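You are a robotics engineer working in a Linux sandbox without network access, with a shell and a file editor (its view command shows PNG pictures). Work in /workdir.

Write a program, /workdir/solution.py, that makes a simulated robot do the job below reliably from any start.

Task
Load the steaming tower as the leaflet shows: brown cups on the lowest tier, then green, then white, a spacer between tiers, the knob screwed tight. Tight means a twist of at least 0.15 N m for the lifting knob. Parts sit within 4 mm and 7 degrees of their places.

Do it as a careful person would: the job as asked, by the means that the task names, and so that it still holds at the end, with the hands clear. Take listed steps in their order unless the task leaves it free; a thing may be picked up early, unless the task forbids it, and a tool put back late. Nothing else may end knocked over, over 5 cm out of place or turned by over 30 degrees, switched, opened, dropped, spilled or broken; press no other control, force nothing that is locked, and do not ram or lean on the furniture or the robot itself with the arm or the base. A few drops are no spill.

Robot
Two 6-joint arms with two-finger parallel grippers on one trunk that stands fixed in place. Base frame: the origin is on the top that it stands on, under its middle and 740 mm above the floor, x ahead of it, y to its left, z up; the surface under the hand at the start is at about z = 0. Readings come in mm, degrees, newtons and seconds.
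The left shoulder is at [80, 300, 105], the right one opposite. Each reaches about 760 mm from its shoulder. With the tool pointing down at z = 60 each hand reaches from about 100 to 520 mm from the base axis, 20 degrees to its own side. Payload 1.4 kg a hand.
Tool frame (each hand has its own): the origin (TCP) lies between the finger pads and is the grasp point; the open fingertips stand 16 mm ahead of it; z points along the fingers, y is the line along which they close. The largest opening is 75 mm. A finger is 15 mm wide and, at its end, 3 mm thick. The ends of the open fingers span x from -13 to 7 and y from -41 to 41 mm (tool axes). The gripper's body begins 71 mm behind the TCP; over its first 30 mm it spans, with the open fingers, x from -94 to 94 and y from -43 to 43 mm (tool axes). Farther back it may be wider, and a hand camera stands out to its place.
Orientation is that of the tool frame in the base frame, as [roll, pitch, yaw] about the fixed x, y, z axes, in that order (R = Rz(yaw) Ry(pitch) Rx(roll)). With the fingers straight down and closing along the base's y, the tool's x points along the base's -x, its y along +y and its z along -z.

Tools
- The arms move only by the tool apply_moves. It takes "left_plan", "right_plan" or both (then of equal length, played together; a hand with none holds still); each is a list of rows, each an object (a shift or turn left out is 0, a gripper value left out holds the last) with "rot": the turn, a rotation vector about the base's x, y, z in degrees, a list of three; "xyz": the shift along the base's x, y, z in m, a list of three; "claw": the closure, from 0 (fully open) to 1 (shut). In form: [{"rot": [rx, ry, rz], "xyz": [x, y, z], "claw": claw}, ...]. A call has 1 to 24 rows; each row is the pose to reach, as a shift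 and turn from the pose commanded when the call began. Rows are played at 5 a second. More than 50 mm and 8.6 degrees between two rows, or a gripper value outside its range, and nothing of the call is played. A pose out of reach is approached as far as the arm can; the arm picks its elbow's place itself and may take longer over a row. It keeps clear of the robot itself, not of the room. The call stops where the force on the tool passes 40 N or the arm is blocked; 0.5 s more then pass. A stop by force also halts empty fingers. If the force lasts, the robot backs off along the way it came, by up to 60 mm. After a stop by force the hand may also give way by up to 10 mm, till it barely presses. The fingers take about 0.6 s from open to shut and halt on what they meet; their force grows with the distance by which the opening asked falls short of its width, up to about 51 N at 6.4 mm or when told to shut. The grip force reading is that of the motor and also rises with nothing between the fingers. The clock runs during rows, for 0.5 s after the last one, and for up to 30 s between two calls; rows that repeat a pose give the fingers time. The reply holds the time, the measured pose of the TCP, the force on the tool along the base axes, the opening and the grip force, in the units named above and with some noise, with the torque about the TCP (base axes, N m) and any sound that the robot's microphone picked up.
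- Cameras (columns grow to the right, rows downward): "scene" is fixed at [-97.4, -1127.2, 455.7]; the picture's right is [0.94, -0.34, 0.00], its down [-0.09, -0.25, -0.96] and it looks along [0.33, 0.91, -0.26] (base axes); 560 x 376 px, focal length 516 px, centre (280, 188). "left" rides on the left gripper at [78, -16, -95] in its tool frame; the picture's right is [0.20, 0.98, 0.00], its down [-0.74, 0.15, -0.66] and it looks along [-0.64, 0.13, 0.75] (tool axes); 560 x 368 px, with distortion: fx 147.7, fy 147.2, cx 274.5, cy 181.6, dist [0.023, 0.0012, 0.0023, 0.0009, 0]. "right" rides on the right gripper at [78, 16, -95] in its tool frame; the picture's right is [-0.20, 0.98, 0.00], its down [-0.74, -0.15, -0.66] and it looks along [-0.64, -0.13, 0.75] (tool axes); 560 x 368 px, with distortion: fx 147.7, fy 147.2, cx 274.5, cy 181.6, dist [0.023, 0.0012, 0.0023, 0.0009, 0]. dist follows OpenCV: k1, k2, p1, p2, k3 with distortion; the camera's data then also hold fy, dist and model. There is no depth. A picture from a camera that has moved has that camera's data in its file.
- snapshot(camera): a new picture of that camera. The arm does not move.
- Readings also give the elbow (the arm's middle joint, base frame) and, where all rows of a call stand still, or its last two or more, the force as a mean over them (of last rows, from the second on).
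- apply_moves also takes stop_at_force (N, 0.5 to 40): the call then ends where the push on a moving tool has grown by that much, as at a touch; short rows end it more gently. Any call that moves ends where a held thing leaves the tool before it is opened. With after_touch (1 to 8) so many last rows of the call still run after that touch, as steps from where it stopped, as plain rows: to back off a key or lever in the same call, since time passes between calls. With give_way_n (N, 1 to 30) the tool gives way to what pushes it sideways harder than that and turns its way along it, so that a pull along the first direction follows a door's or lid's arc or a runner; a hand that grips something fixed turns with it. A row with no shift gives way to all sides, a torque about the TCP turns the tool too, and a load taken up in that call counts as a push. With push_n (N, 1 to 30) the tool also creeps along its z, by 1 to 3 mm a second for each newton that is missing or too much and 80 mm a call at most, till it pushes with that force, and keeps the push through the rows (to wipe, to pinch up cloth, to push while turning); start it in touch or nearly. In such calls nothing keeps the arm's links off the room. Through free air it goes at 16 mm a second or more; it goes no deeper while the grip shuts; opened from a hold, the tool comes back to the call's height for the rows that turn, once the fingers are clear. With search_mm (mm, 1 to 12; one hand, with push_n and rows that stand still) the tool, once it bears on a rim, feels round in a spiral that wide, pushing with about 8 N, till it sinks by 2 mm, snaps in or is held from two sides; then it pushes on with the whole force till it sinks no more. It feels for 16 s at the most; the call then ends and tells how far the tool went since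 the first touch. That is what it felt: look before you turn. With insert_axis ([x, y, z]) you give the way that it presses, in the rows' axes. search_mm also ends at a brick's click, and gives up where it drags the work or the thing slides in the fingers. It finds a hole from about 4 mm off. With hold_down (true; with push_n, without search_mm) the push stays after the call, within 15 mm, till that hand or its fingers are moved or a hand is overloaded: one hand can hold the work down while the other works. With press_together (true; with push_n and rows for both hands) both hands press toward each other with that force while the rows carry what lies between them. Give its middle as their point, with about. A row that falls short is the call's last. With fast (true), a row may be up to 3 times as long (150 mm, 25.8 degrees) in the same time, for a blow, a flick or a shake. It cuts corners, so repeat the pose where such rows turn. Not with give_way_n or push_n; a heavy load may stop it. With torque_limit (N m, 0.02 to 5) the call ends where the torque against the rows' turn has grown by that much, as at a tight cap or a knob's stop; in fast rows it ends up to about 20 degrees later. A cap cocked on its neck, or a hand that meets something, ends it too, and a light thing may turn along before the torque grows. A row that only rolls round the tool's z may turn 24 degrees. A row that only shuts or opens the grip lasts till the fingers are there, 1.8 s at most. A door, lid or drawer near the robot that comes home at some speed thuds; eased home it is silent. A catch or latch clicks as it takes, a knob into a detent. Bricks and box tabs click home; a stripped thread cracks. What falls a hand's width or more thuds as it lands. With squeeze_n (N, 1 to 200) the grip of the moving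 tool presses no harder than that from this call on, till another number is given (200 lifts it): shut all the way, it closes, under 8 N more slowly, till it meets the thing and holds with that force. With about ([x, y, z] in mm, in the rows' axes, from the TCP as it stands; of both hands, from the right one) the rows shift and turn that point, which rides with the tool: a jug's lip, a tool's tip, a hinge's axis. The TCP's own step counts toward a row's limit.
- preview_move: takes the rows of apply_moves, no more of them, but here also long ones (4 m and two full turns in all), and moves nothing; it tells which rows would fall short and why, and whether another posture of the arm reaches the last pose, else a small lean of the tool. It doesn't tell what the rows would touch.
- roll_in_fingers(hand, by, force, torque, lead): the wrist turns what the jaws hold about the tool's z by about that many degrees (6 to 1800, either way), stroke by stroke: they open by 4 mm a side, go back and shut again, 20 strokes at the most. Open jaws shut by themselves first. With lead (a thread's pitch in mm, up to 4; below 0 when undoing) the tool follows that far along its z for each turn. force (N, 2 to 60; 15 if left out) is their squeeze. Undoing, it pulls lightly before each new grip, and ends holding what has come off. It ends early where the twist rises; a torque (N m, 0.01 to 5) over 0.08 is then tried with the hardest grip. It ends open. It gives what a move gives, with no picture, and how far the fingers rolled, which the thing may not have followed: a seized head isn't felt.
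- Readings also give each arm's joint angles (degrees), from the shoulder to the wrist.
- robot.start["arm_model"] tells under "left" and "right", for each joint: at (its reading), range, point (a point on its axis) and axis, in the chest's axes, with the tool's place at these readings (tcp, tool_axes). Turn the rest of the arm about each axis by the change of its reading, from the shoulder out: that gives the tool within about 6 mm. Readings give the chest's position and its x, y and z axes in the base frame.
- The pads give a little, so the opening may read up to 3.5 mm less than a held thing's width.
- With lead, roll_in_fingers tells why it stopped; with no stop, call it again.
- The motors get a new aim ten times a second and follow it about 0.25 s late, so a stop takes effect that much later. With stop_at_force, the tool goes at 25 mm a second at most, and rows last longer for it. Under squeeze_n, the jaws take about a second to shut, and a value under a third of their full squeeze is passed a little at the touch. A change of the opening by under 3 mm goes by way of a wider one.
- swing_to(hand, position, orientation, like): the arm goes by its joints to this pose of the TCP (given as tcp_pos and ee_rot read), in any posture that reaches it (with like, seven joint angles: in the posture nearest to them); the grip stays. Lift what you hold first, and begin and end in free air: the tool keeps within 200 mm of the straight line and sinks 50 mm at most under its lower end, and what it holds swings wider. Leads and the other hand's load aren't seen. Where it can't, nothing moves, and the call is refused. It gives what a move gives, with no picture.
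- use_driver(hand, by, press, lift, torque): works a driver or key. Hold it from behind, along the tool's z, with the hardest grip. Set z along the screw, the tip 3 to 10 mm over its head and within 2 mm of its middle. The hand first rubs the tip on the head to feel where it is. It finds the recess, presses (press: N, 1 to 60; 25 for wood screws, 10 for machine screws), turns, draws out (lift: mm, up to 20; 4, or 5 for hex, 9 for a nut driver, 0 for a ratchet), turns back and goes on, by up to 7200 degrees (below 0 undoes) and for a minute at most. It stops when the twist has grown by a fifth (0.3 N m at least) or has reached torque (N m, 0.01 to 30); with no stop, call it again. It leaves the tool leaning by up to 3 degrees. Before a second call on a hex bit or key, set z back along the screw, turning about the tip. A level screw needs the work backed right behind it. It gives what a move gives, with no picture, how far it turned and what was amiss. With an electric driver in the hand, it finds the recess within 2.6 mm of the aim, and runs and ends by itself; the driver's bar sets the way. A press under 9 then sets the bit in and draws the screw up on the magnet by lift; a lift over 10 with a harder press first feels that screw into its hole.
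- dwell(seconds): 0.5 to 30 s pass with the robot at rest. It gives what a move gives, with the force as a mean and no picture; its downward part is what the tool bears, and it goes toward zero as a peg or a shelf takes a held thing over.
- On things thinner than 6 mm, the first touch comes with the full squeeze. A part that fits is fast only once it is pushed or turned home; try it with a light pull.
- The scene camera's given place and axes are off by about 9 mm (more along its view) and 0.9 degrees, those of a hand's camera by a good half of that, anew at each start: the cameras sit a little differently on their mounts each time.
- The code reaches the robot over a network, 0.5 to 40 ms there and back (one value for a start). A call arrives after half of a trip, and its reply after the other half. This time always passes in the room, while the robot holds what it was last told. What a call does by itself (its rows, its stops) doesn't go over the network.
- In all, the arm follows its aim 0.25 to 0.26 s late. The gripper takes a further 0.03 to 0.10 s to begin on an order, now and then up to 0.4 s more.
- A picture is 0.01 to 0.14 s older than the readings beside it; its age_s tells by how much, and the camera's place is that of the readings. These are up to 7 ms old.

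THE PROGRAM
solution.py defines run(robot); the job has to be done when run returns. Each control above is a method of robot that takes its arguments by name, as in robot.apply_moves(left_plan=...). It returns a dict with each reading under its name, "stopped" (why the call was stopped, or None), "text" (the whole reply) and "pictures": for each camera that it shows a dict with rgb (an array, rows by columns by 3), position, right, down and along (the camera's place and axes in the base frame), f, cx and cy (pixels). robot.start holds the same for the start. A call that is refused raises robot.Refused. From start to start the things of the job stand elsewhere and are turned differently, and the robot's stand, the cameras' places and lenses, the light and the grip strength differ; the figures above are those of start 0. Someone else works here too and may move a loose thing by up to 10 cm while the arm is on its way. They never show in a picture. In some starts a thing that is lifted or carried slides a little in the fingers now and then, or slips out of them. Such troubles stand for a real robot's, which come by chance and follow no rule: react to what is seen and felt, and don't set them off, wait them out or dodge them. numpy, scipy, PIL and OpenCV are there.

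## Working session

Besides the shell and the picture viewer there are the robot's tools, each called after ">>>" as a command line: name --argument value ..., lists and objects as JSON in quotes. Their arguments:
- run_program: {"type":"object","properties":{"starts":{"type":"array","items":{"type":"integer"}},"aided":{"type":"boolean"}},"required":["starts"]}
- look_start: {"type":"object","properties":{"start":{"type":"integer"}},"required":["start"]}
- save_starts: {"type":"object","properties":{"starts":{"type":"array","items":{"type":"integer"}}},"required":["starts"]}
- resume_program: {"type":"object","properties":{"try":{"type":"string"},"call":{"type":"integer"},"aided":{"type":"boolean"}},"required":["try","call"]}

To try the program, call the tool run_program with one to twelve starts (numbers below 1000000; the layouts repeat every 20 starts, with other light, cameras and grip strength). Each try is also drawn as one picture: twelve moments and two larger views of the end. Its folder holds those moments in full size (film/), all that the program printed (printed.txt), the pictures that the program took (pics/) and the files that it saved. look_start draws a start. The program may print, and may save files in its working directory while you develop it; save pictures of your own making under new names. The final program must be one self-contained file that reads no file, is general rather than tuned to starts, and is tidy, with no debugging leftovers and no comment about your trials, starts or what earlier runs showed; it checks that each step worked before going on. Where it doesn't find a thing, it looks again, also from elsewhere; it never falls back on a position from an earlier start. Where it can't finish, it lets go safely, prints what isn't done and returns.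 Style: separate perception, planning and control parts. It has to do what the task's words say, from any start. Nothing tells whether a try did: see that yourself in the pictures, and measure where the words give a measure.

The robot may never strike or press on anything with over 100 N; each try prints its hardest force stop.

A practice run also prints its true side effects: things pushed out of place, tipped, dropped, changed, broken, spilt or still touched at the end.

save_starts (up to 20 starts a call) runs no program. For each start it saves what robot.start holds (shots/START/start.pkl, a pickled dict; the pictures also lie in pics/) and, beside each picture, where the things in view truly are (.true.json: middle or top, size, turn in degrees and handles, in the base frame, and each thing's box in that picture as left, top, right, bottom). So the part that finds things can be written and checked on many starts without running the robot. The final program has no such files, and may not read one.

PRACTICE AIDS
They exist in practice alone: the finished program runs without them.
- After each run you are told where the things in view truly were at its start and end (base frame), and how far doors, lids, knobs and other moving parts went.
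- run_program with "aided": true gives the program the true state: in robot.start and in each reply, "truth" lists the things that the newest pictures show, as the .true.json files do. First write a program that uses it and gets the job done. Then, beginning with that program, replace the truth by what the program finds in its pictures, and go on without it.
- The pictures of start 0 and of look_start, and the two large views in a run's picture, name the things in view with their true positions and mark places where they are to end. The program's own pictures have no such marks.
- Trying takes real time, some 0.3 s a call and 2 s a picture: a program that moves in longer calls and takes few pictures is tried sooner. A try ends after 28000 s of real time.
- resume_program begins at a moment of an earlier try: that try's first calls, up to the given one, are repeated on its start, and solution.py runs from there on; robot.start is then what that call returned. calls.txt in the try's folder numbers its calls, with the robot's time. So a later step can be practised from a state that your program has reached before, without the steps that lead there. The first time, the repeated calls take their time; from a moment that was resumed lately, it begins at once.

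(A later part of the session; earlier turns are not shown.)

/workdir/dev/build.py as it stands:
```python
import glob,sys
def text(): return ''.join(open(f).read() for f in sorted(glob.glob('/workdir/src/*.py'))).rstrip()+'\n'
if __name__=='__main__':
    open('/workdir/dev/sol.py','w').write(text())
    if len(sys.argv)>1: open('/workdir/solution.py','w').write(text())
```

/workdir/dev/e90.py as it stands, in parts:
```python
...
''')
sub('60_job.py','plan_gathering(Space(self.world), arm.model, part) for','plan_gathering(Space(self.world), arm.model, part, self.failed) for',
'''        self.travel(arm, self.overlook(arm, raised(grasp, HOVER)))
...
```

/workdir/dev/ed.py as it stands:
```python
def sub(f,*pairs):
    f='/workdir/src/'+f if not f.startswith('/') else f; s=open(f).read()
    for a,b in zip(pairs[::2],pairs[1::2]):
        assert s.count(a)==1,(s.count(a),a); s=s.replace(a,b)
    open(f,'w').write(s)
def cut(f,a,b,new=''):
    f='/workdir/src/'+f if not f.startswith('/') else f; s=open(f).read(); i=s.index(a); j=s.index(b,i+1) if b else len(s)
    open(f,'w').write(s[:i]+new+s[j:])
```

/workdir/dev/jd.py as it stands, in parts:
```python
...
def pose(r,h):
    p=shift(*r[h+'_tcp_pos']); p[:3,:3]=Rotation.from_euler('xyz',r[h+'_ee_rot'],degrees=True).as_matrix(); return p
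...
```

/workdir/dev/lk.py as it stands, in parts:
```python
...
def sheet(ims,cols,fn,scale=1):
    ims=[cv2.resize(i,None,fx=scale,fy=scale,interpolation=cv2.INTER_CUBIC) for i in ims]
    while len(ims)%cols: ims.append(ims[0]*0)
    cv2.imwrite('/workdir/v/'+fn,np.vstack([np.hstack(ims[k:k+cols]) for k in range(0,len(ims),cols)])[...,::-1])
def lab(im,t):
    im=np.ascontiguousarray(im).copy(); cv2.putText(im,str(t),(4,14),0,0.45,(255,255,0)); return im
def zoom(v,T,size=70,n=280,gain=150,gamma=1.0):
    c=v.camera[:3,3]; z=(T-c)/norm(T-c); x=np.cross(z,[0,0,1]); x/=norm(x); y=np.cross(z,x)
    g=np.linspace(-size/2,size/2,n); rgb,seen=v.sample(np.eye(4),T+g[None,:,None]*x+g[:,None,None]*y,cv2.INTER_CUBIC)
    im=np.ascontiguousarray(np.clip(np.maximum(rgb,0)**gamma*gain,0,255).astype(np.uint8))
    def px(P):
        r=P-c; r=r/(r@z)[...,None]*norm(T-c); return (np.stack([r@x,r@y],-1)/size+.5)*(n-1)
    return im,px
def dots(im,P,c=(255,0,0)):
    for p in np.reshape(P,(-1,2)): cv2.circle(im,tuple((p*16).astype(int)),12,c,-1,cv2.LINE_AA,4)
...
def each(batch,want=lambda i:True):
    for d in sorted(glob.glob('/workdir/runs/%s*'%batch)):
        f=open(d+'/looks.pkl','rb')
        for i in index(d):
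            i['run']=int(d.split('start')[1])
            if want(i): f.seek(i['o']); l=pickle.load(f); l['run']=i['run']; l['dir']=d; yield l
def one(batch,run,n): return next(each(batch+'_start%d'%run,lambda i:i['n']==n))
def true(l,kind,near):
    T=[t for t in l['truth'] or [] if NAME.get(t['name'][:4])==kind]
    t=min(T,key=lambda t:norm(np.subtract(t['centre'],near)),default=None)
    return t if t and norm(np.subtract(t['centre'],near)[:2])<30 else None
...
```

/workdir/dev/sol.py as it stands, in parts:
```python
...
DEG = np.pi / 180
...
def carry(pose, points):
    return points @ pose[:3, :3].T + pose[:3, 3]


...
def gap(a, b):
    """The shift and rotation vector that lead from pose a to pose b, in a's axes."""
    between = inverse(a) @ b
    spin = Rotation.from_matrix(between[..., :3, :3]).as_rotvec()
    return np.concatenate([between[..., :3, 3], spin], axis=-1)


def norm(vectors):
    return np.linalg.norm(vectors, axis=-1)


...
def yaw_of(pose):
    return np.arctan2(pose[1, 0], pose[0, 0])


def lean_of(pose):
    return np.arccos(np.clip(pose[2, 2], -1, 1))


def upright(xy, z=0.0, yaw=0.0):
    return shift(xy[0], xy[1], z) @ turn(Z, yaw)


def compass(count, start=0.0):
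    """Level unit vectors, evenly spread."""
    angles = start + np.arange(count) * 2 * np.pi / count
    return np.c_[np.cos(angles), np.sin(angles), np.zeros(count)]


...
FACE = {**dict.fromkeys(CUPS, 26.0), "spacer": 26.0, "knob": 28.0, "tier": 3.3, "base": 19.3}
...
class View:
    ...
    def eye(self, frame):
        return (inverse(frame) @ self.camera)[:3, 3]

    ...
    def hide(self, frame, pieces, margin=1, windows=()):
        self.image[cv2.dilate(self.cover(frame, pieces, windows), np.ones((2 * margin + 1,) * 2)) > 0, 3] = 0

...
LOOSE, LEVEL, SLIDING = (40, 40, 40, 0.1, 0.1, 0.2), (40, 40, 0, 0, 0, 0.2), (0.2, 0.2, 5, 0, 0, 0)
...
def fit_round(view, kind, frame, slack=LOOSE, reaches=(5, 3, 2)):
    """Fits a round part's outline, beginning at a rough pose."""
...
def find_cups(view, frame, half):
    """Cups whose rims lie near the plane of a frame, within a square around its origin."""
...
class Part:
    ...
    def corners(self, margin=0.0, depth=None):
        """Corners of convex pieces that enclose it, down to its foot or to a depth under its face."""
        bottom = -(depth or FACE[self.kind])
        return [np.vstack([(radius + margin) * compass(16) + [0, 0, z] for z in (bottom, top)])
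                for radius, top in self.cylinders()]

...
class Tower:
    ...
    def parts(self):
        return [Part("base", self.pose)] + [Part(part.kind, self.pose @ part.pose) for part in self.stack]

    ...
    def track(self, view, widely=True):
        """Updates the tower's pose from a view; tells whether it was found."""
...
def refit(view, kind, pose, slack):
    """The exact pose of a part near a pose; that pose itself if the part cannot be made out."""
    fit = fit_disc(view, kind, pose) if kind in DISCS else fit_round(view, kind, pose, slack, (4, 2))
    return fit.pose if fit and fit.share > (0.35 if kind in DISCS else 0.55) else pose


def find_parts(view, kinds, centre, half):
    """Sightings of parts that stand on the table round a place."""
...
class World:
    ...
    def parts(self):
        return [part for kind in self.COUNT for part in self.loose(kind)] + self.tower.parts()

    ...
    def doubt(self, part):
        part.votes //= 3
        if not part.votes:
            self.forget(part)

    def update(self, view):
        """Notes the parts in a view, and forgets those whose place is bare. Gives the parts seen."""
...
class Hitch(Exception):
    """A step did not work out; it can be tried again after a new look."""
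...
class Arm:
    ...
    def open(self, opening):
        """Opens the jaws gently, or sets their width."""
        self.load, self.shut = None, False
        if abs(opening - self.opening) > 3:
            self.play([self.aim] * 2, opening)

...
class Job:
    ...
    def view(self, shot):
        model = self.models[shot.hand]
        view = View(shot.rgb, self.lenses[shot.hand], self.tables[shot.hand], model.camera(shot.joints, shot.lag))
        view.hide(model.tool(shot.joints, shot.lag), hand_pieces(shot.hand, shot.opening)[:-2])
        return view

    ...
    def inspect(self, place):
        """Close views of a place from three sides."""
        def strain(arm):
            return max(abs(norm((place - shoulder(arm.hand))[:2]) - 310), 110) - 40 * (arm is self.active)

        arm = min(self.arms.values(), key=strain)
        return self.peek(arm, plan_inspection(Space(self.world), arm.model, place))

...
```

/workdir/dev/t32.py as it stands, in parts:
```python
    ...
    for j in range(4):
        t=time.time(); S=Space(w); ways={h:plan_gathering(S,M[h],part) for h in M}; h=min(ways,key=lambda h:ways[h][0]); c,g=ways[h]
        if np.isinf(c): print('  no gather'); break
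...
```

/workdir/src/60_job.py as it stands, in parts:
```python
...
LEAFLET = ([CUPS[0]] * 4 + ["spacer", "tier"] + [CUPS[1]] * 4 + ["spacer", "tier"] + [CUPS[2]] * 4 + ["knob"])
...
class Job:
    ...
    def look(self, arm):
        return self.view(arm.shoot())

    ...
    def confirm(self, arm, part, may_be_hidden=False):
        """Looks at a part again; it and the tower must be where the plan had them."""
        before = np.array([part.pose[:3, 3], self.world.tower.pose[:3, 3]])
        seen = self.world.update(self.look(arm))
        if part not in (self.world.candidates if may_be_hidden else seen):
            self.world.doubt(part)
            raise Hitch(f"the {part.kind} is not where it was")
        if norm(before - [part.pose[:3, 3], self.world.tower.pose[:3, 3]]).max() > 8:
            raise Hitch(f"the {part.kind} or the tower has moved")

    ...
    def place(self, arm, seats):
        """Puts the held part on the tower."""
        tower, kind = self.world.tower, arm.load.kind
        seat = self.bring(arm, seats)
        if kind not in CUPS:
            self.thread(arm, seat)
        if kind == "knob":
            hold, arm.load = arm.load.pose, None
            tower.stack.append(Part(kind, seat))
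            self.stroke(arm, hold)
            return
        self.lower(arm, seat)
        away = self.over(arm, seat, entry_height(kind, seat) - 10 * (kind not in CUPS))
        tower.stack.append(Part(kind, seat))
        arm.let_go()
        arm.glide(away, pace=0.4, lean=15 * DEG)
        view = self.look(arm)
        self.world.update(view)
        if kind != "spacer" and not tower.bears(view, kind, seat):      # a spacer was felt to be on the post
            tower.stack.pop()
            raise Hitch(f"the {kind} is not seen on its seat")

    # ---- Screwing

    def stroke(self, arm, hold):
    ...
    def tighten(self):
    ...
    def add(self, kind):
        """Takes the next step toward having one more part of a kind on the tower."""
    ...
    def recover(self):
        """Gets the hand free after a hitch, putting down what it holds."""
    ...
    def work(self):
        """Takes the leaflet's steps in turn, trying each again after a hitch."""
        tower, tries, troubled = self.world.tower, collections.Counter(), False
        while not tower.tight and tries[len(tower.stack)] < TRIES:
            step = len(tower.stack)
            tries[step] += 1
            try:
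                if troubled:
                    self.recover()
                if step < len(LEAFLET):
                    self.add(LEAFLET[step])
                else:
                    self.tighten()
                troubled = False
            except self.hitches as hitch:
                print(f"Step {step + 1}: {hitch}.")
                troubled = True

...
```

```bash
cd /workdir; cat src/20_view.py
```

```text
# ======================================================================================
# Perception: pictures
# ======================================================================================

# Colours as (log red/green, log blue/green), in a picture balanced on the table top.
TABLE = (-0.2, -0.07)
# The colour, and its spread, of a part's wall and of a cup's filling and topping.
GREY = ((0, 0), 0.09)
COLOURS = {"brown cup": (((0.44, -0.42), 0.2), GREY, ((0.12, -0.76), (0.14, 0.25))),
           "green cup": (((-0.47, -0.24), 0.11), ((-0.18, -0.32), (0.08, 0.13)), GREY),
           "white cup": (GREY, GREY, ((0.56, -0.57), 0.18)),
           "spacer": (GREY,), "knob": (GREY,)}


def tint(rgb):
    logs = np.log(np.maximum(rgb[..., :3], 0) + 0.03)
    return logs[..., ::2] - logs[..., 1:2]


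def likeness(tints, colour, spread):
    away = (tints - np.float32(colour)) / np.float32(spread)
    return np.exp(-0.5 * (away[..., 0] ** 2 + away[..., 1] ** 2))


def greyness(tints):
    """0 on the table, 1 on anything grey or warmer."""
    return np.clip(1 + (0.65 * tints[..., 0] + 0.35 * tints[..., 1]) / 0.155, 0, 1)


def bare(rgb):
    """Where the colours are those of the bare table."""
    return (likeness(tint(rgb), TABLE, (0.07, 0.05)) > 0.4) & (rgb[..., 1] > 0.5)


def brightness(rgb):
    return rgb[..., :3] @ np.float32([0.45, 0.35, 0.2])


def table_colour(rgb):
    """The mean colour of the table top: the commonest greenish one in the picture."""
    small = cv2.resize(rgb, None, fx=0.25, fy=0.25, interpolation=cv2.INTER_AREA)
    small = small.reshape(-1, 3).astype(np.float32)
    tints = tint(small / 140)
    weight = likeness(tints, TABLE, 0.06) * (small[:, 1] > 60)
    for spread in (0.04, 0.02, 0.02, 0.02):
        weight = likeness(tints, np.average(tints, 0, weight + 1e-9), spread) * (small[:, 1] > 60)
    return np.average(small, 0, weight + 1e-9)


def grid(half, step):
    """Points of a level square; columns run along x, rows along y."""
    line = np.arange(-round(half / step), round(half / step) + 1, dtype=np.float32) * step
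    x, y = np.meshgrid(line, line)
    return np.dstack([x, y, np.zeros_like(x)])


def ring_mean(image, step, inner, outer):
    radius = norm(grid(outer, step))
    kernel = ((radius >= inner) & (radius <= outer)).astype(np.float32)
    return cv2.filter2D(image.astype(np.float32), -1, kernel / kernel.sum(),
                        borderType=cv2.BORDER_CONSTANT)


def peaks(score, least, apart):
    """Row and column of the local maxima, best first."""
    tops = np.argwhere((score > least) & (score >= cv2.dilate(score, np.ones((apart, apart)))))
    return sorted(map(tuple, tops), key=lambda at: -score[at])


class Lens:
    def __init__(self, picture):
        self.focal = np.array([picture["f"], picture.get("fy", picture["f"])])
        self.centre = np.array([picture["cx"], picture["cy"]]) - 0.5
        self.distortion = picture.get("dist", np.zeros(5))

    def pixels(self, points):
        """Column and row of points in the camera's frame; those behind it land far outside."""
        depth = np.maximum(points[..., 2], 1e-3)
        x, y = np.clip(points[..., 0] / depth, -9, 9), np.clip(points[..., 1] / depth, -9, 9)
        k1, k2, p1, p2, k3 = self.distortion
        r = x * x + y * y
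        gain = 1 + r * (k1 + r * (k2 + r * k3))
        bent = np.stack([x * gain + 2 * p1 * x * y + p2 * (r + 2 * x * x),
                         y * gain + p1 * (r + 2 * y * y) + 2 * p2 * x * y], axis=-1)
        return bent * self.focal + self.centre


class View:
    """A hand camera's picture, balanced on the table, with the pose that it was taken from."""

    def __init__(self, rgb, lens, table, camera):
        balance = np.exp([TABLE[0], 0, TABLE[1]]) / table
        self.image = np.dstack([rgb * balance.astype(np.float32), np.ones(rgb.shape[:2])]).astype(np.float32)
        self.lens, self.camera = lens, camera

    def copy(self):
        return copy.deepcopy(self)

    def pixels(self, frame, points):
        return self.lens.pixels(carry(inverse(self.camera) @ frame, points))

    def eye(self, frame):
        return (inverse(frame) @ self.camera)[:3, 3]

    def sample(self, frame, points, method=cv2.INTER_LINEAR):
        """Colours at a 2-D array of points of a frame, and which of them can be seen."""
        values = cv2.remap(self.image, self.pixels(frame, points).astype(np.float32), None, method)
        return values[..., :3], values[..., 3] > 0.99

    def paint(self, mask, frame, pieces, value=1):
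        """Marks in a mask where convex pieces, given by their corners, appear."""
        for corners in pieces:
            local = carry(inverse(self.camera) @ frame, corners)
            local = local[local[:, 2] > 0.2 * norm(local)]
            if len(local) > 2:
                cv2.fillConvexPoly(mask, cv2.convexHull(self.lens.pixels(local).round().astype(np.int32)), value)

    def cover(self, frame, pieces, windows=()):
        mask = np.zeros(self.image.shape[:2], np.uint8)
        self.paint(mask, frame, pieces)
        self.paint(mask, frame, windows, 0)
        return mask

    def hide(self, frame, pieces, margin=1, windows=()):
        self.image[cv2.dilate(self.cover(frame, pieces, windows), np.ones((2 * margin + 1,) * 2)) > 0, 3] = 0

    def pixel_size(self, frame, points, ways):
        """How far an edge across each way must move to move by one pixel."""
        here = self.pixels(frame, points)
        out = self.pixels(frame, points + ways) - here
        along = self.pixels(frame, points + np.cross([0, 0, 1], ways)) - here
        return norm(along) / (abs(out[:, 0] * along[:, 1] - out[:, 1] * along[:, 0]) + 1e-9) + 1e-3


@dataclass
class Sighting:
    kind: str
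    pose: np.ndarray
    information: np.ndarray     # inverse covariance of a twist of that pose
    share: float                # how much of the part's outline or pattern was found


def adjust(view, frame, points, ways, offsets, slack, blur=0.0, roughness=0.05):
    """Moves a frame so that points of its plane appear shifted by offsets along their ways.

    slack bounds the six parts of the twist, blur a common bias of the offsets in pixels.
    Gives the new frame, its information matrix and which points agree with it."""
    ray = points - view.eye(frame)
    pull = ways - np.outer((ray * ways).sum(1) / ray[:, 2], [0, 0, 1])
    size = view.pixel_size(frame, points, ways)
    noise = 0.25 * size + roughness
    system = np.c_[pull, np.cross(points, pull), size] / noise[:, None]
    wanted = offsets / noise
    prior = np.diag(1 / (np.r_[slack, blur] + 1e-6) ** 2)
    weight = np.ones(len(points))
    for scale in (12, 8, 5, 3, 2, 2, 2):
        normal = system.T @ (system * weight[:, None])
        step = np.linalg.solve(normal + prior, system.T @ (weight * wanted))
        miss = system @ step - wanted
        weight = 1 / (1 + (miss / scale) ** 2) ** 2
    information = normal[:6, :6] - np.outer(normal[:6, 6], normal[6, :6]) / (normal + prior)[6, 6]
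    return frame @ twist(step[:6]), information, abs(miss) < 2.5


def radial_edges(view, frame, points, ways, reach, mix, order=1):
    """Offsets along ways to a colour mix's steepest fall (order 1) or sharpest ridge (order 2),
    where there is one, and where one could be seen."""
    steps = np.linspace(-reach - 1.5, reach + 1.5, 41)
    rgb, seen = view.sample(frame, points[:, None] + steps[:, None] * ways[:, None], cv2.INTER_CUBIC)
    pitch, levels = steps[1] - steps[0], rgb @ np.float32(mix)
    levels -= levels.mean(1, keepdims=True)
    mark = -ndimage.gaussian_filter1d(levels, 0.4 * order / pitch, order=order, mode="nearest")
    rows, best = np.arange(len(points)), mark[:, 1:-1].argmax(1) + 1
    before, top, after = (mark[rows, best + k] for k in (-1, 0, 1))
    offsets = steps[best] + pitch * np.clip(0.5 * (before - after) / (before - 2 * top + after - 1e-9), -1, 1)
    clear = ndimage.minimum_filter1d(seen, int(2 / pitch) | 1)[rows, best]
    strong = top * (view.pixel_size(frame, points, ways) / pitch) ** order > 0.03 / order ** 2
    return offsets, clear & strong & (abs(offsets) < reach), clear & seen[:, len(steps) // 2]


def outline(eye, circles, ways, choose):
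    """Outline of coaxial circles (radius, height) as seen on the plane through the origin."""
    radius, height = np.array(circles, float).T
    scale = eye[2] / (eye[2] - height)
    rims = (np.outer(1 - scale, eye * [1, 1, 0])[:, None] + (scale * radius)[:, None, None] * ways)
    return rims[choose((rims * ways).sum(2), axis=0), np.arange(len(ways))]


@dataclass(frozen=True)
class Outline:
    """The clearest outline of a round part."""
    circles: tuple
    choose: callable        # argmin for the circles' overlap, argmax for their hull
    mix: tuple              # of the colours that marks it
    order: int = 1          # 1 for an edge, 2 for a ridge
    roughness: float = 0.05


OUTLINES = {
    "brown cup": Outline(((24.1, -0.3), (23.0, -2.1)), np.argmin, (0, 0.5, 0.5)),
    "green cup": Outline(((24.0, -0.4), (22.85, -2.3)), np.argmin, (1, 0.5, -0.8)),
    "white cup": Outline(((12.55, -1.7),), np.argmax, (1, 0, -1), roughness=0.9),
    "spacer": Outline(((9.2, -0.5),), np.argmax, (1, 0, 0), order=2),
    "knob": Outline(PROFILE["knob"], np.argmax, (0, -1, 0), roughness=0.3),
}
RIM_WAYS = compass(48)
LOOSE, LEVEL, SLIDING = (40, 40, 40, 0.1, 0.1, 0.2), (40, 40, 0, 0, 0, 0.2), (0.2, 0.2, 5, 0, 0, 0)


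def rim_offsets(view, kind, frame, reach):
    """Points of a round part's outline, their outward ways and how far out they are seen;
    then how many points could have been seen."""
    mark = OUTLINES[kind]
    points = outline(view.eye(frame), mark.circles, RIM_WAYS, mark.choose)
    offsets, found, clear = radial_edges(view, frame, points, RIM_WAYS, reach + 2 * mark.roughness, mark.mix, mark.order)
    return points[found], RIM_WAYS[found], offsets[found], clear.sum()


def fit_round(view, kind, frame, slack=LOOSE, reaches=(5, 3, 2)):
    """Fits a round part's outline, beginning at a rough pose."""
    if view.eye(frame)[2] < 0.25 * norm(view.eye(frame)):
        return None
    for reach in reaches:
        points, ways, offsets, _ = rim_offsets(view, kind, frame, reach)
        if len(points) < 16:
            return None
        frame, information, agree = adjust(view, frame, points, ways, offsets, (*slack[:5], 0), blur=0.4,
                                           roughness=OUTLINES[kind].roughness)
    information[5] = information[:, 5] = 0
    return Sighting(kind, frame, information / 3, agree.sum() / len(RIM_WAYS))


def find_cups(view, frame, half):
    """Cups whose rims lie near the plane of a frame, within a square around its origin."""
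    step, points = 3.0, grid(half, 3.0)
    rgb, seen = view.sample(frame, points)
    tints, lit = tint(rgb), seen & (rgb.max(2) > 0.5)
    cups = []
    for kind in CUPS:
        filling, topping = (likeness(tints, *colour) * lit for colour in COLOURS[kind][1:])
        score = ring_mean(topping, step, 0, 11) * ring_mean(filling, step, 16, 22)
        for at in peaks(score, 0.22, 13)[:8]:
            cup = fit_round(view, kind, frame @ shift(*points[at]))
            if cup and cup.share > 0.65:
                cups.append(cup)
    return cups


def find_spacers(view, frame, half):
    """Spacers: a grey ring round a dark bore, with the table or its mirror image all round."""
    step, points = 1.5, grid(half, 1.5)
    rgb, seen = view.sample(frame, points)
    tints, light = tint(rgb), np.log(rgb[..., 0] + 0.1)
    grey, warm = greyness(tints), tints[..., 0] > 0.07
    ring = ring_mean(light, step, 7.5, 10.5)
    score = (np.clip(ring - ring_mean(light, step, 0, 6), 0, 0.6)
             * np.clip(ring_mean(grey - 2 * warm, step, 7, 10.5) - 1.5 * ring_mean(grey * seen, step, 14, 20), 0, 1)
             * (ring > ring_mean(light, step, 14, 20) - 0.25) * (ring_mean(seen, step, 0, 12) > 0.99))
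    spacers = [fit_round(view, "spacer", frame @ shift(*points[at]), LEVEL, (3, 2))
               for at in peaks(score, 0.08, 15)[:6]]
    return [spacer for spacer in spacers if spacer and spacer.share > 0.6]


def shows_bore(view, frame):
    light = brightness(view.sample(frame, np.array([1.0 * RIM_WAYS, 6.5 * RIM_WAYS]))[0])
    return light[0].mean() < 0.8 * np.percentile(light[1], 25)


def find_knobs(view, frame, half):
    """Upright knobs: a round black head with little else that is black near it."""
    step, points = 2.0, grid(half, 2.0)
    rgb, seen = view.sample(frame @ shift(z=-8), points)
    light = brightness(rgb)
    around = ring_mean(light * seen, step, 26, 40) / (ring_mean(seen, step, 26, 40) + 1e-3)
    black = (light < 0.72 * around) & (norm(tint(rgb)) < 0.25)
    score = ring_mean(black & seen, step, 0, 15) - 2 * ring_mean((light < 0.4) & seen, step, 28, 36)
    knobs = [fit_round(view, "knob", frame @ shift(*points[at]), LEVEL, (6, 4, 3))
             for at in peaks(score, 0.45, 15)[:6]]
    return [knob for knob in knobs if knob and knob.share > 0.7 and not shows_bore(view, knob.pose)]


def hollowness(light, size):
    """The least and the mean curvature of brightness: both are high on a dark spot of that size."""
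    light = light - light.mean(axis=(-2, -1), keepdims=True)
    xx, yy, xy = (size ** 2 * ndimage.gaussian_filter(light, size, order, mode="nearest", axes=(-2, -1))
                  for order in ((0, 2), (2, 0), (1, 1)))
    return (xx + yy) / 2 - np.hypot((xx - yy) / 2, xy), (xx + yy) / 2


def vent_offsets(view, frame, reach):
    """As rim_offsets, for a disc's steam vents; each counts twice, along x and along y."""
    step = 0.5
    window = grid(reach + 5, step)
    side, rim = len(window), 10
    rgb, seen = view.sample(frame, (VENTS[:, None, None] + window).reshape(-1, side, 3))
    light = np.log(brightness(rgb) + 0.06).reshape(-1, side, side)
    hollow, depth = hollowness(light, 1.6 / step)
    clear = ndimage.minimum_filter(seen.reshape(light.shape), (1, 13, 13))
    points, offsets = [], []
    for k, vent in enumerate(VENTS):
        inner = hollow[k, rim:-rim, rim:-rim]
        row, column = np.add(np.unravel_index(inner.argmax(), inner.shape), rim)
        inside = rim < min(row, column) and max(row, column) < side - rim - 1
        if inside and inner.max() > 0.02 and clear[k, row, column]:
            near = np.s_[row - 3:row + 4, column - 3:column + 4]
            weight = np.maximum(depth[k][near] - 0.6 * depth[k][near].max(), 0)
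            points += [vent, vent]
            offsets += list(np.tensordot(weight, window[near][..., :2]) / weight.sum())
    ways = np.tile(np.eye(3)[:2], (len(points) // 2, 1))
    return np.reshape(points, (-1, 3)), ways, np.array(offsets), 2 * clear[:, side // 2, side // 2].sum()


def fit_disc(view, kind, frame, reaches=(6, 4, 2, 1.5), slack=LOOSE):
    """Fits the pattern of steam vents, beginning at a rough pose."""
    for reach in reaches:
        points, ways, offsets, _ = vent_offsets(view, frame, reach)
        if len(points) < 12:
            return None
        frame, information, agree = adjust(view, frame, points, ways, offsets, slack)
    return Sighting(kind, frame, information, agree.reshape(-1, 2).all(1).sum() / len(VENTS))


def disc_template(step, yaw, scale):
    points = grid(100, step) / scale
    template = np.select([norm(points) < RADIUS["tier"], norm(points) < RADIUS["tier"] + 10], [1, -1])
    for hole in carry(turn(Z, yaw), HOLES):
        template[norm(points - hole) < HOLE_RADIUS] = -1
    return (template / abs(template).sum()).astype(np.float32)


def find_discs(view, frame, half, scales=(0.92, 1.0, 1.08)):
    """Empty discs near the plane of a frame, within a square around its origin."""
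    step, points = 4.0, grid(half, 4.0)
    rgb, seen = view.sample(frame, points)
    metal = (np.clip(4 * greyness(tint(rgb)) - 2, -1, 1) * seen).astype(np.float32)
    shapes = list(itertools.product(np.arange(9) * QUARTER / 9, scales))
    scores = np.array([cv2.filter2D(metal, -1, disc_template(step, *shape), borderType=cv2.BORDER_CONSTANT)
                       for shape in shapes])
    discs, eye = [], view.eye(frame)
    for at in peaks(scores.max(0), 0.42, 31)[:4]:
        yaw, scale = shapes[scores[:, at[0], at[1]].argmax()]
        disc = fit_disc(view, "tier", frame @ shift(*(eye + (points[at] - eye) / scale)) @ turn(Z, yaw))
        if disc and disc.share >= 0.45:
            discs.append(disc)
    return discs
```

```bash
cd /workdir/runs; grep -H "HITCH" 017_*/log.txt 018_*/log.txt | sed 's/log.txt://' | cut -c1-150 | grep -v "1009" | head -90
```

```text
018_start1012/[88 160] HITCH in glide the brown cup has left the fingers
018_start1012/[139 253] HITCH in confirm the brown cup is not where it was
018_start1012/[288 476] HITCH in glide the green cup has left the fingers
018_start1012/[382 649] HITCH in glide the green cup has left the fingers
018_start1012/[452 750] HITCH in confirm the spacer is not where it was
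018_start1012/[458 758] HITCH in confirm the spacer is not where it was
018_start1012/[465 769] HITCH in confirm the spacer is not where it was
018_start203/[69 116] HITCH in glide the brown cup has left the fingers
018_start203/[318 465] HITCH in pick the hand does not get to its place
018_start205/[143 233] HITCH in pick the hand does not get to its place
018_start205/[232 364] HITCH in bring the green cup's place is out of reach with this grasp
018_start205/[304 466] HITCH in pick the hand does not get to its place
018_start205/[312 482] HITCH in confirm the green cup or the tower has moved
018_start205/[329 499] HITCH in pick the hand does not get to its place
018_start205/[386 595] HITCH in place the green cup is not seen on its seat
018_start208/[123 195] HITCH in travel the brown cup has left the fingers
018_start208/[162 267] HITCH in glide the brown cup has left the fingers
018_start208/[225 367] HITCH in bring the brown cup's place is out of reach with this grasp
018_start208/[348 540] HITCH in travel the green cup has left the fingersgrep: 017_*/log.txt: No such file or directory
```

```bash
cd /workdir/runs; grep -B9 -A2 "does not get to its place" 018_start205/log.txt 018_start203/log.txt -h | cut -c1-170; cat 017_*/printed.txt | sed 's/Step [0-9]*: //' | sort | uniq -c | sort -rn
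```

```text
[130 205]   glide z71.1 miss [-0.4 -0.6  2.8] [-0.3 -0.8 -0.1] F [-0.  -0.7 -1.5] w 63.7
[131 205]   track 52 [-0.1  0.7  0.2]
[131 205] PLACED brown cup [('bean c', -1.6, -0.9, 20.0, -154.0, 0)]
[131 205] PLAN brown cup left cost 21 [418.3 -82.1] tilt 0 seat [ 0. 50. 14.] spot None
[139 227]   track 0 [0. 0. 0.]
[140 229]   glide z47.5 miss [10.2 -7.5  1.3] [-3.  -2.2  0.1] F [-1.3  0.9 -0. ] w 69.8
[141 230]   glide z47.5 miss [  9.1 -10.2   3.4] [-3.4 -2.5 -0.1] F [-2.5  2.6 -1.2] w 69.8
[142 232]   glide z47.5 miss [  9.  -10.   -1.3] [-2.9 -2.2 -0.1] F [0.4 0.6 0.2] w 69.8
[143 233]   glide z47.5 miss [ 12.1 -11.7   2.8] [-3.5 -3.1 -0.1] F [-0.9  1.5 -0.4] w 69.8
[143 233] HITCH in pick the hand does not get to its place
[143 233] RECOVER
[144 235]   glide z80.0 miss [ -1.    0.6 -10.5] [-1.1 -1.3  0. ] F [-1.4  2.1 -0.8] w 69.8
--
[287 438] PLACED green cup [('bean c', -1.0, -0.7, 20.0, 73.0, 0), ('pandan', -1.0, -0.7, 62.0, 98.0, 3)]
[287 438] PLAN green cup left cost 18 [ 136.  -174.7] tilt 10 seat [-50.   0.  57.] spot None
[292 457]   track 0 [0. 0. 0.]
[294 459]   glide z47.2 miss [ 2.  -1.3 14.6] [-1.1 -0.2 -0.2] F 0 w 70.1
[296 460]   glide z47.2 miss [1.1 1.6 7.1] [-0.1 -0.1 -0.2] F 0 w 70.1
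[298 462]   glide z47.2 miss [1.1 2.5 7.3] [ 0.  -0.1 -0.3] F 0 w 70.1
[300 463]   glide z47.2 miss [1.  2.6 7.2] [ 0.  -0.1 -0.3] F 0 w 70.1
[302 465]   glide z31.2 miss [ 1.   2.7 23.2] [ 0.  -0.1 -0.3] F 0 w 70.1
[304 466]   glide z31.2 miss [ 0.7  2.7 22.9] [ 0.1 -0.1 -0.3] F 0 w 70.1
[304 466] HITCH in pick the hand does not get to its place
[304 466] RECOVER
[306 468]   glide z80.0 miss [ -0.3  -0.1 -11.3] [-1.9  0.4  0.3] F 0 w 70.1
--
[314 484]   track 0 [0. 0. 0.]
[314 484] PLAN green cup left cost 18 [ 137.3 -175. ] tilt 10 seat [-50.   0.  57.] spot None
[317 488]   track 0 [0. 0. 0.]
[319 492]   glide z47.2 miss [-0.9 -4.3  2. ] [-0.9  0.7  2.2] F 0 w 70.1
[321 493]   glide z47.2 miss [-1.2 -4.3  2.1] [-0.9  0.7  2.1] F 0 w 70.1
[323 495]   glide z47.2 miss [-1.6 -4.   2.1] [-0.9  0.7  2. ] F 0 w 70.1
[325 496]   glide z47.2 miss [-1.8 -4.1  2.2] [-0.9  0.7  2. ] F 0 w 70.1
[327 498]   glide z31.2 miss [-1.9 -4.  18. ] [-0.9  0.7  1.9] F 0 w 70.1
[329 499]   glide z31.2 miss [-2.  -3.9 18.1] [-0.9  0.7  1.9] F 0 w 70.1
[329 499] HITCH in pick the hand does not get to its place
[329 499] RECOVER
[331 501]   glide z80.0 miss [ -0.   -0.2 -30.6] [-0. -0. -0.] F 0 w 70.1
--
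[302 447] PLACED green cup [('bean c', -1.0, 1.1, 20.0, -9.0, 0), ('pandan', -2.0, 1.1, 63.0, -165.0, 0)]
[302 447] PLAN green cup right cost 15 [ 150.3 -347.6] tilt -10 seat [50. -0. 57.] spot None
[306 456]   track 0 [0. 0. 0.]
[308 458]   glide z47.6 miss [ 1.3 -2.1  5. ] [-0.1 -0.2  0.1] F 0 w 69.9
[310 459]   glide z47.6 miss [ 1.3 -2.1  5.1] [-0.1 -0.2  0.2] F 0 w 69.9
[312 461]   glide z47.6 miss [ 1.3 -2.3  5.1] [-0.2 -0.2  0.2] F 0 w 69.9
[314 462]   glide z47.6 miss [ 1.3 -2.3  5.1] [-0.2 -0.2  0.2] F 0 w 69.9
[316 464]   glide z31.6 miss [ 1.3 -2.3 21.1] [-0.2 -0.2  0.2] F 0 w 69.9
[318 465]   glide z31.6 miss [ 1.3 -2.2 21. ] [-0.2 -0.2  0.2] F 0 w 69.9
[318 465] HITCH in pick the hand does not get to its place
[318 465] RECOVER
[319 467]   glide z80.0 miss [-0.1  1.2 -1.1] [ 0.3  0.4 -0.4] F [-0.5 -1.  -1.7] w 69.9
      9 The tower is loaded and its knob is tight.
      4 the green cup's place is out of reach with this grasp.
      4 the brown cup is not seen on its seat.
      3 the hand does not get to its place.
      2 the white cup is not seen on its seat.
      2 the white cup has left the fingers.
      2 the brown cup's place is out of reach with this grasp.
      2 the brown cup is not where it was.
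      2 the brown cup has left the fingers.
      1 the white cup's place is out of reach with this grasp.
      1 the tier has left the fingers.
      1 the spacer is not where it was.
      1 the knob is not where it was.
      1 the green cup is not seen on its seat.
      1 no clear way was found.
      1 Not done: put on a white cup, put on a white cup, put on a white cup, put on a white cup, put on a knob, tighten the knob.
```

```bash
cd /workdir/dev; cat t37.py; python t37.py 018_start205 left 136 146 2>&1 | cut -c1-260 | head -50; sed -n '/^\[143 /,/^\[165 /p' ../runs/018_start205/log.txt | cut -c1-150 | head -30
```

```text
from lk import *
np.set_printoptions(precision=1)
def chainlog(run,h,a,b):
    C=calls(run,b); cmd=None
    for n,(name,kw,r) in enumerate(C):
        if name=='swing_to' and kw['hand']==h:
            cmd=shift(*kw['position']); cmd[:3,:3]=Rotation.from_euler('xyz',kw['orientation'],degrees=True).as_matrix()
        elif name=='apply_moves' and h+'_plan' in kw:
            row=kw[h+'_plan'][-1]; cmd=cmd.copy(); cmd[:3,3]+=np.array(row.get('xyz',0))*1000; cmd[:3,:3]=Rotation.from_rotvec(row.get('rot',[0,0,0]),degrees=True).as_matrix()@cmd[:3,:3]
        else: continue
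        T=shift(*r[h+'_tcp_pos']); T[:3,:3]=Rotation.from_euler('xyz',r[h+'_ee_rot'],degrees=True).as_matrix()
        if n>=a: print(n,name,cmd[:3,3],backward(h,cmd)/DEG,T[:3,3],backward(h,T)/DEG,r[h+'_wrist_force'],[l[-90:] for l in r['text'].split('\n') if 'reach' in l])
if __name__=='__main__': chainlog(sys.argv[1],sys.argv[2],int(sys.argv[3]),int(sys.argv[4]))
136 apply_moves [415.3 -97.4  70.2] [ -43.2   58.2   31.5   84.3    2.1 -112.4] [ 426.4 -100.4   81. ] [ -42.7   57.8   30.2   82.7    1.7 -111.9] [-4.4, 3.8, -2.1] []
137 apply_moves [415.3 -97.4  70.2] [ -43.2   58.2   31.5   84.3    2.1 -112.4] [ 428.1 -100.9   82.1] [ -42.6   57.6   30.5   82.2    1.6 -111.9] [-1.8, 0.8, -0.2] ["1 (row 1: the arm can't take that pose from this posture; short by 0.0 mm and 3.0 degrees)"]
138 swing_to [ 427.6 -100.    84.4] [ -42.6   57.2   30.6   82.4    1.7 -111.9] [ 428.6 -100.7   82.4] [ -42.6   57.7   30.1   82.4    1.6 -111.9] [2.0, -1.0, 0.8] []
140 apply_moves [416.  -87.7  41.6] [ -42.1   61.9   30.4   85.7    2.9 -111.2] [428.7 -99.2  55.6] [ -42.4   61.    29.6   82.5    2.  -111.8] [-0.1, 0.2, 0.7] []
141 apply_moves [408.8 -96.   45.7] [ -43.3   62.1   29.2   86.4    2.7 -111.5] [ 425.3 -104.2   58.1] [ -43.    60.7   29.6   82.2    2.  -111.9] [-2.2, 2.6, -0.7] []
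142 apply_moves [411.2 -91.8  43.9] [ -43.4   62.1   29.2   86.6    0.8 -111.4] [ 425.5 -103.6   53. ] [ -43.    61.5   29.1   82.5    1.7 -111.8] [1.1, -0.7, 0.0] []
143 apply_moves [411.3 -91.   46.3] [ -43.4   62.    28.8   87.1    0.6 -111.6] [ 428.6 -105.3   57.3] [ -43.    61.6   28.1   82.4    1.5 -111.8] [0.6, -1.1, 1.8] []
144 apply_moves [ 422.3 -101.9   80.1] [ -43.4   58.4   28.9   83.9    0.8 -111.7] [ 427.7 -104.6   78. ] [ -43.    58.5   29.6   82.1    1.4 -111.9] [-1.9, 1.2, -0.9] []
146 apply_moves [415.4 -94.  101.1] [-47.1  54.4  30.8  71.    3.    1.3] [418.4 -93.9 102.6] [-46.5  54.   31.5  70.1   4.    0.6] [-0.2, 1.1, -0.5] []
[143 233]   glide z47.5 miss [ 12.1 -11.7   2.8] [-3.5 -3.1 -0.1] F [-0.9  1.5 -0.4] w 69.8
[143 233] HITCH in pick the hand does not get to its place
[143 233] RECOVER
[144 235]   glide z80.0 miss [ -1.    0.6 -10.5] [-1.1 -1.3  0. ] F [-1.4  2.1 -0.8] w 69.8
[145 235]   track 0 [0. 0. 0.]
[145 235] PLAN brown cup left cost 22 [419.3 -83.2] tilt -10 seat [ 0. 50. 14.] spot None
[148 246]   track 28 [ 0.8 -1.2 -0. ]
[149 248]   glide z47.6 miss [-0.9  1.4 -3.2] [ 0.6  0.1 -0.1] F [ 3.1 -5.5  0.5] w 69.8
[150 249]   glide z47.6 miss [ 0.5 -0.2 -1. ] [ 0.1 -0.4 -0. ] F [ 3.3 -5.6  0.4] w 69.8
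[151 250]   glide z31.6 miss [-1.1  1.  -0.5] [ 0.5  0.2 -0. ] F [ 1.9 -3.1  0.3] w 69.8
[152 252]   glide z31.6 miss [-0.4  0.8 -1. ] [0.4 0.  0.2] F [ 1.3 -2.4 -0. ] w 69.8
[154 254]   closed 50.8 14.3
[156 256]   glide z75.6 miss [-1.6  2.7  3.4] [0.2 0.2 0.1] F [-3.3  4.9 -2.2] w 50.8
[157 256]   hold [-0.5  0.1  4.5] d [ 0.1  0.1 -0.1] [0. 0. 0.] w 50.8
[162 271]   hold [-0.5  0.1  4.4] d [ 0.  -0.  -0.1] [0. 0. 0.] w 50.8
[162 271]   track 53 [-3.1  0.4 -0. ]
[164 273]   hold [-0.5 -0.   4.4] d [-0.  -0.1  0. ] [-0.  0. -0.] w 50.8
[164 273]   track 56 [-0.2  0.3  0. ]
[165 275]   glide z45.7 miss [-0.2  0.7  0.7] [ 0.1 -0.4  0.2] F [0.3 0.7 0.6] w 50.8
```

```bash
cd /workdir/dev; sed -i 's/plan_gathering(S,M\[h\],part)/plan_gathering(S,M[h],part,[])/' t32.py; grep -l "not seen on its seat" ../runs/01[3-8]*/log.txt; cat > t40.py <<'EOF'
from lk import *
import re
ims=[]
for f in sorted(glob.glob('/workdir/runs/01[2-8]*/log.txt')):
    for line in open(f):
        if 'cup is not seen on its seat' in line:
            n=int(line[1:].split()[0]); d=f.split('/')[-2]
            try: l=one(d[:3],int(d.split('start')[1]),n)
            except Exception as e: print(d,n,'n/a',e); continue
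            j=l['job']; v=j.view(l['shot']); t=j.world.tower; p=t.stack[-1]
            s=t.track(v); pose=t.pose@p.pose
            fits=find_cups(v,pose,30)
            r=fit_round(v,p.kind,pose)
            print(d,n,p.kind,'track',s,'eye',v.eye(pose),[(c.kind,round(c.share,2),gap(pose,c.pose)[:3],round(lean_of(c.pose)/DEG)) for c in fits],r and (r.share,gap(pose,r.pose)[:3],round(lean_of(r.pose)/DEG)),(true(l,p.kind,pose[:3,3]-[0,0,13]) or {}).get('centre'),pose[:3,3])
            im,px=zoom(v,pose[:3,3],120); dots(im,px(carry(pose,26*compass(24)))); ims.append(lab(im,d+' %d'%n))
sheet(ims,4,'a.png')
EOF
python t40.py
```

```text
../runs/016_start155/log.txt
../runs/018_start205/log.txt
016_start155 78 brown cup track 37 eye [-77.47  44.61 132.38] [] (np.float64(0.5833333333333334), array([1.5 , 0.39, 0.67]), 1) [364.0, -149.0, 20.0] [ 361.03 -153.6    33.3 ]
018_start205 386 green cup track 68 eye [ 44.55  38.35 156.45] [('green cup', np.float64(0.83), array([0.7 , 2.67, 2.43]), 10)] (np.float64(0.8333333333333334), array([0.7 , 2.67, 2.43]), 10) [327.0, 201.0, 63.0] [325.28 201.7   76.3 ]
```

View /workdir/v/a.png

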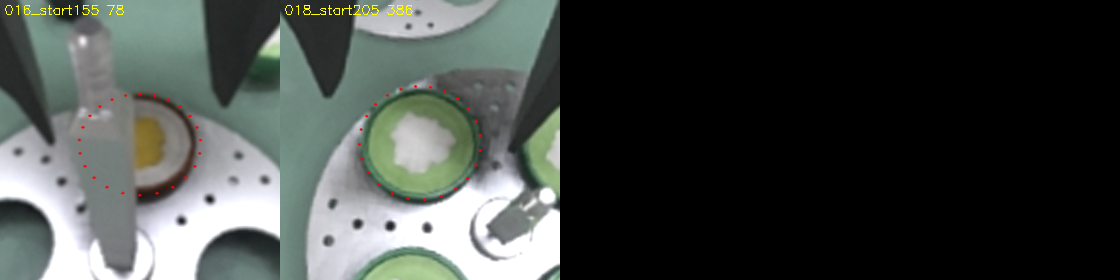

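```bash
cd /workdir/dev; cat > t41.py <<'EOF'
from lk import *
for l in each('018_start205',lambda i:375<i['n']<440):
    print(l['n'],l['tag'][-30:],[(t['name'][:5],t['centre'],t.get('tilt')) for t in l['truth'] or [] if t['centre'][2]>55 and t['name'][:4] in ('pand','cup ')])
EOF
python t41.py | cut -c1-330; grep -h PLACED ../runs/01[2-8]*/log.txt | grep -o ", [0-9]*)" | sort | uniq -c
```

```text
376 ransfer/place/bring/check_load [('panda', [279.0, 149.0, 63.0], 0), ('panda', [378.0, 119.0, 152.0], 9), ('panda', [378.0, 154.0, 63.0], 0), ('panda', [331.0, 101.0, 63.0], 0), ('cup t', [329.0, 152.0, 68.0], 0)]
379 ransfer/place/bring/check_load [('panda', [279.0, 149.0, 63.0], 0), ('panda', [328.0, 202.0, 100.0], 0), ('panda', [378.0, 154.0, 63.0], 0), ('panda', [331.0, 101.0, 63.0], 0), ('cup t', [329.0, 152.0, 68.0], 0)]
383 ransfer/place/lower/check_load [('panda', [279.0, 149.0, 63.0], 0), ('panda', [327.0, 201.0, 63.0], 1), ('panda', [378.0, 154.0, 63.0], 0), ('panda', [331.0, 101.0, 63.0], 0), ('cup t', [329.0, 152.0, 68.0], 0)]
386 add/transfer/place [('panda', [279.0, 149.0, 63.0], 0), ('panda', [327.0, 201.0, 63.0], 0), ('panda', [378.0, 154.0, 63.0], 0), ('panda', [331.0, 101.0, 63.0], 0), ('cup t', [329.0, 152.0, 68.0], 0)]
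388 recover [('panda', [279.0, 149.0, 63.0], 0), ('panda', [327.0, 201.0, 63.0], 0), ('panda', [378.0, 154.0, 63.0], 0), ('panda', [331.0, 101.0, 63.0], 0), ('cup t', [329.0, 152.0, 68.0], 0)]
391 add/search/inspect/peek [('panda', [279.0, 149.0, 63.0], 0), ('panda', [327.0, 201.0, 63.0], 0), ('panda', [378.0, 154.0, 63.0], 0), ('panda', [331.0, 101.0, 63.0], 0), ('cup t', [329.0, 152.0, 68.0], 0)]
394 add/search/inspect/peek [('panda', [279.0, 149.0, 63.0], 0), ('panda', [327.0, 201.0, 63.0], 0), ('panda', [378.0, 154.0, 63.0], 0), ('panda', [331.0, 101.0, 63.0], 0), ('cup t', [329.0, 152.0, 68.0], 0)]
396 add/search/inspect/peek [('panda', [279.0, 149.0, 63.0], 0), ('panda', [327.0, 201.0, 63.0], 0), ('panda', [378.0, 154.0, 63.0], 0), ('panda', [331.0, 101.0, 63.0], 0), ('cup t', [329.0, 152.0, 68.0], 0)]
398 recover [('panda', [279.0, 149.0, 63.0], 0), ('panda', [327.0, 201.0, 63.0], 0), ('panda', [378.0, 154.0, 63.0], 0), ('panda', [331.0, 101.0, 63.0], 0), ('cup t', [329.0, 152.0, 68.0], 0)]
    939 , 0)
     19 , 1)
      3 , 180)
     21 , 2)
     16 , 3)
      7 , 4)
      5 , 5)
      2 , 6)
      1 , 7)
```

```bash
cd /workdir/dev; cat > t42.py <<'EOF'
from lk import *
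ims=[]
for f in sorted(glob.glob('/workdir/runs/01[2-8]*/log.txt')):
    for line in open(f):
        if 'is not where it was' in line:
            kind=line.split('confirm the ')[1].split(' is not')[0]
            n=int(line[1:].split()[0]); d=f.split('/')[-2]
            try: l=one(d[:3],int(d.split('start')[1]),n)
            except Exception as e: print(d,n,'n/a',e); continue
            j=l['job']; v=j.view(l['shot']); a=j.arms[l['shot'].hand]
            p=min([p for p in j.world.candidates if p.kind==kind],key=lambda p:norm((p.pose-a.tool)[:2,3]))
            t=true(l,kind,p.pose[:3,3])
            if not t or norm(np.subtract(t['centre'],p.pose[:3,3])[:2])>10 or t.get('tilt',0)>10: continue
            r=fit_round(v,kind,p.pose,LEVEL,(3,2)) if kind!='tier' else None
            print(d,n,kind,p.pose[:3,3],t['centre'],'eye',v.eye(p.pose),r and r.share, [q.pose[:2,3] for q in find_parts(v,[kind],p.pose[:3,3],100)])
            im,px=zoom(v,p.pose[:3,3],90); ims.append(lab(im,d+' %d'%n))
sheet(ims,5,'a.png')
EOF
python t42.py
```

```text
014_start115 296 spacer [305.92 -39.93  26.  ] [307.0, -38.0, 13.0] eye [-25.62 -80.53 130.97] 0.4583333333333333 []
014_start128 317 spacer [154.36 204.85  26.  ] [154.0, 206.0, 13.0] eye [  7.3   77.58 128.38] 0.6041666666666666 [array([153.97, 206.56])]
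015_start133 245 spacer [323.01 178.98  26.  ] [329.0, 182.0, 13.0] eye [-49.9  -57.97 146.17] 0.20833333333333334 []
018_start1012 452 spacer [218.72 261.27  26.  ] [218.0, 260.0, 13.0] eye [-64.67 -59.62 126.26] 0.6458333333333334 []
018_start1012 458 spacer [218.42 258.93  26.  ] [218.0, 260.0, 13.0] eye [-64.03  69.32 118.61] 0.875 []
018_start1012 465 spacer [218.65 259.32  26.  ] [218.0, 260.0, 13.0] eye [  9.19 -85.12 124.55] 0.8541666666666666 []
```

View /workdir/v/a.png

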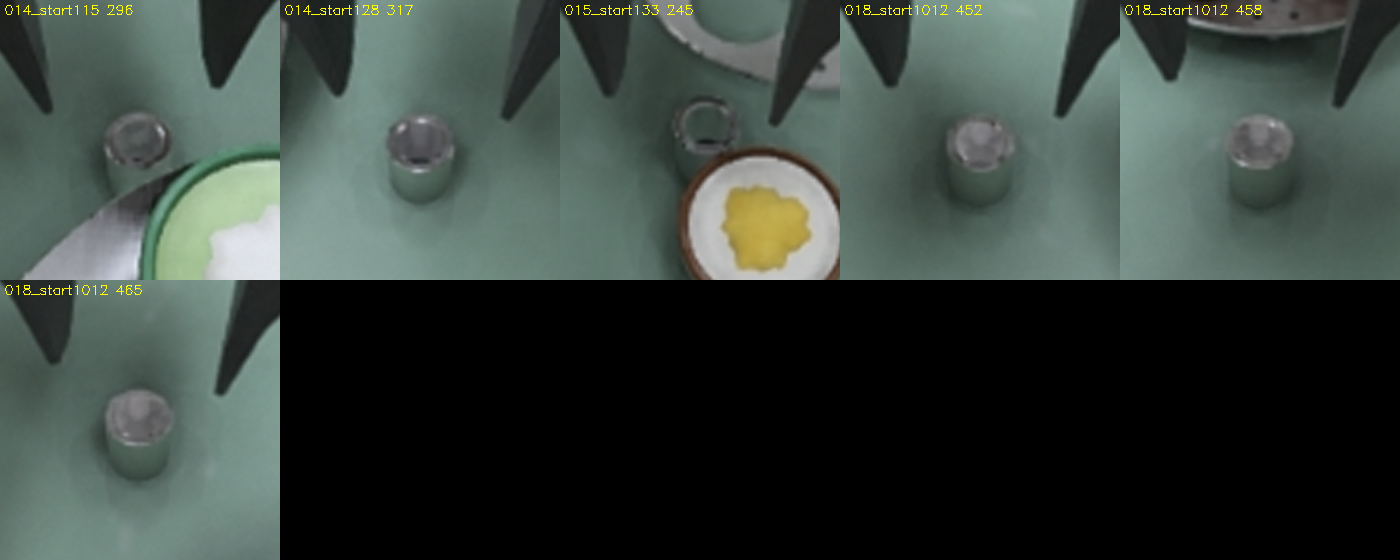

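```bash
cd /workdir/dev; cat > t43.py <<'EOF'
from lk import *
import sol,inspect,sys
src=inspect.getsource(sol.find_spacers)
def variant(fl):
    ns=dict(vars(sol)); exec(src.replace('0, 6), 0, 0.6)','0, 6), %g, 0.6)'%fl),ns); return ns['find_spacers']
V={fl:variant(fl) for fl in (0,0.1,0.13,0.2)}
cnt=collections.Counter(); R=np.random.default_rng(0); ims=[]
for b in sys.argv[1:]:
  for l in each(b,lambda i:not i['load'] and i['stack']<11 and R.random()<.35):
    if not l['truth']: continue
    j=l['job']; v=j.view(l['shot'])
    for part in j.world.tower.parts(): v.hide(part.pose,part.corners())
    c=carry(v.camera,np.array([0,0,120.]))
    for fl,f in V.items():
        sol.find_spacers=f
        for p in find_parts(v,['spacer'],c,330):
            t=true(l,'spacer',p.pose[:3,3]); hub=true(l,'tier',p.pose[:3,3])
            k='tp' if t and norm(np.subtract(t['centre'],p.pose[:3,3])[:2])<10 else 'hub' if hub else 'fp'
            cnt[fl,k]+=1
            if k=='fp' and fl==.13: ims.append(lab(zoom(v,p.pose[:3,3],90,160)[0],'%d %d'%(l['run'],l['n'])))
print(sorted(cnt.items()))
if ims: sheet(ims[:24],8,'a%s.png'%sys.argv[1])
EOF
(timeout 550 python t43.py 018 016 > /tmp/a.txt 2>&1 &  timeout 550 python t43.py 015 > /tmp/b.txt 2>&1; wait); cat /tmp/a.txt /tmp/b.txt
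```

```text
[((0, 'fp'), 2), ((0, 'tp'), 99), ((0.1, 'fp'), 150), ((0.1, 'tp'), 102), ((0.13, 'fp'), 200), ((0.13, 'tp'), 102), ((0.2, 'fp'), 238), ((0.2, 'tp'), 104)]
[((0, 'fp'), 2), ((0, 'tp'), 31), ((0.1, 'fp'), 54), ((0.1, 'tp'), 31), ((0.13, 'fp'), 88), ((0.13, 'tp'), 31), ((0.2, 'fp'), 106), ((0.2, 'tp'), 31)]
```

```bash
cd /workdir/dev; cat > e91.py <<'EOF'
from ed import *
sub('60_job.py',
'''        seen = self.world.update(self.look(arm))
        if part not in (self.world.candidates if may_be_hidden else seen):
            self.world.doubt(part)
            raise Hitch(f"the {part.kind} is not where it was")
''','''        view = self.look(arm)
        if part not in self.world.update(view):
            fitted = refit(view, part.kind, part.pose, LEVEL)
            if part not in self.world.candidates or (fitted is part.pose and not may_be_hidden):
                self.world.doubt(part)
                raise Hitch(f"the {part.kind} is not where it was")
            part.pose = upright(fitted[:2, 3], FACE[part.kind], yaw_of(fitted))
''',
'''                if troubled:
                    self.recover()
                if step < len(LEAFLET):
                    self.add(LEAFLET[step])
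                else:
                    self.tighten()
                troubled = False
''','''                if troubled:
                    self.recover()
                troubled = False
                if step < len(LEAFLET):
                    self.add(LEAFLET[step])
                else:
                    self.tighten()
''')
EOF
python e91.py && python build.py; (timeout 560 python dry.py 0 8 w20.pkl > /tmp/a.txt 2>&1 &  timeout 560 python t32.py 5 30 > /tmp/b.txt 2>&1; wait); cat /tmp/a.txt; cut -c1-150 /tmp/b.txt | grep -c layout;  grep -B3 "NOROUTE\|no gather\|no standing" /tmp/b.txt | cut -c1-150
```

```text
The tower is loaded and its knob is tight.
100 17 sim 796 knob 377 calls 431 cpu 51
The tower is loaded and its knob is tight.
101 17 sim 726 knob 372 calls 418 cpu 33
The tower is loaded and its knob is tight.
102 17 sim 762 knob 371 calls 419 cpu 36
The tower is loaded and its knob is tight.
103 17 sim 796 knob 393 calls 442 cpu 42
The tower is loaded and its knob is tight.
104 17 sim 781 knob 378 calls 438 cpu 44
The tower is loaded and its knob is tight.
105 17 sim 796 knob 368 calls 426 cpu 43
The tower is loaded and its knob is tight.
106 17 sim 792 knob 369 calls 424 cpu 46
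The tower is loaded and its knob is tight.
107 17 sim 738 knob 373 calls 417 cpu 37
30
```

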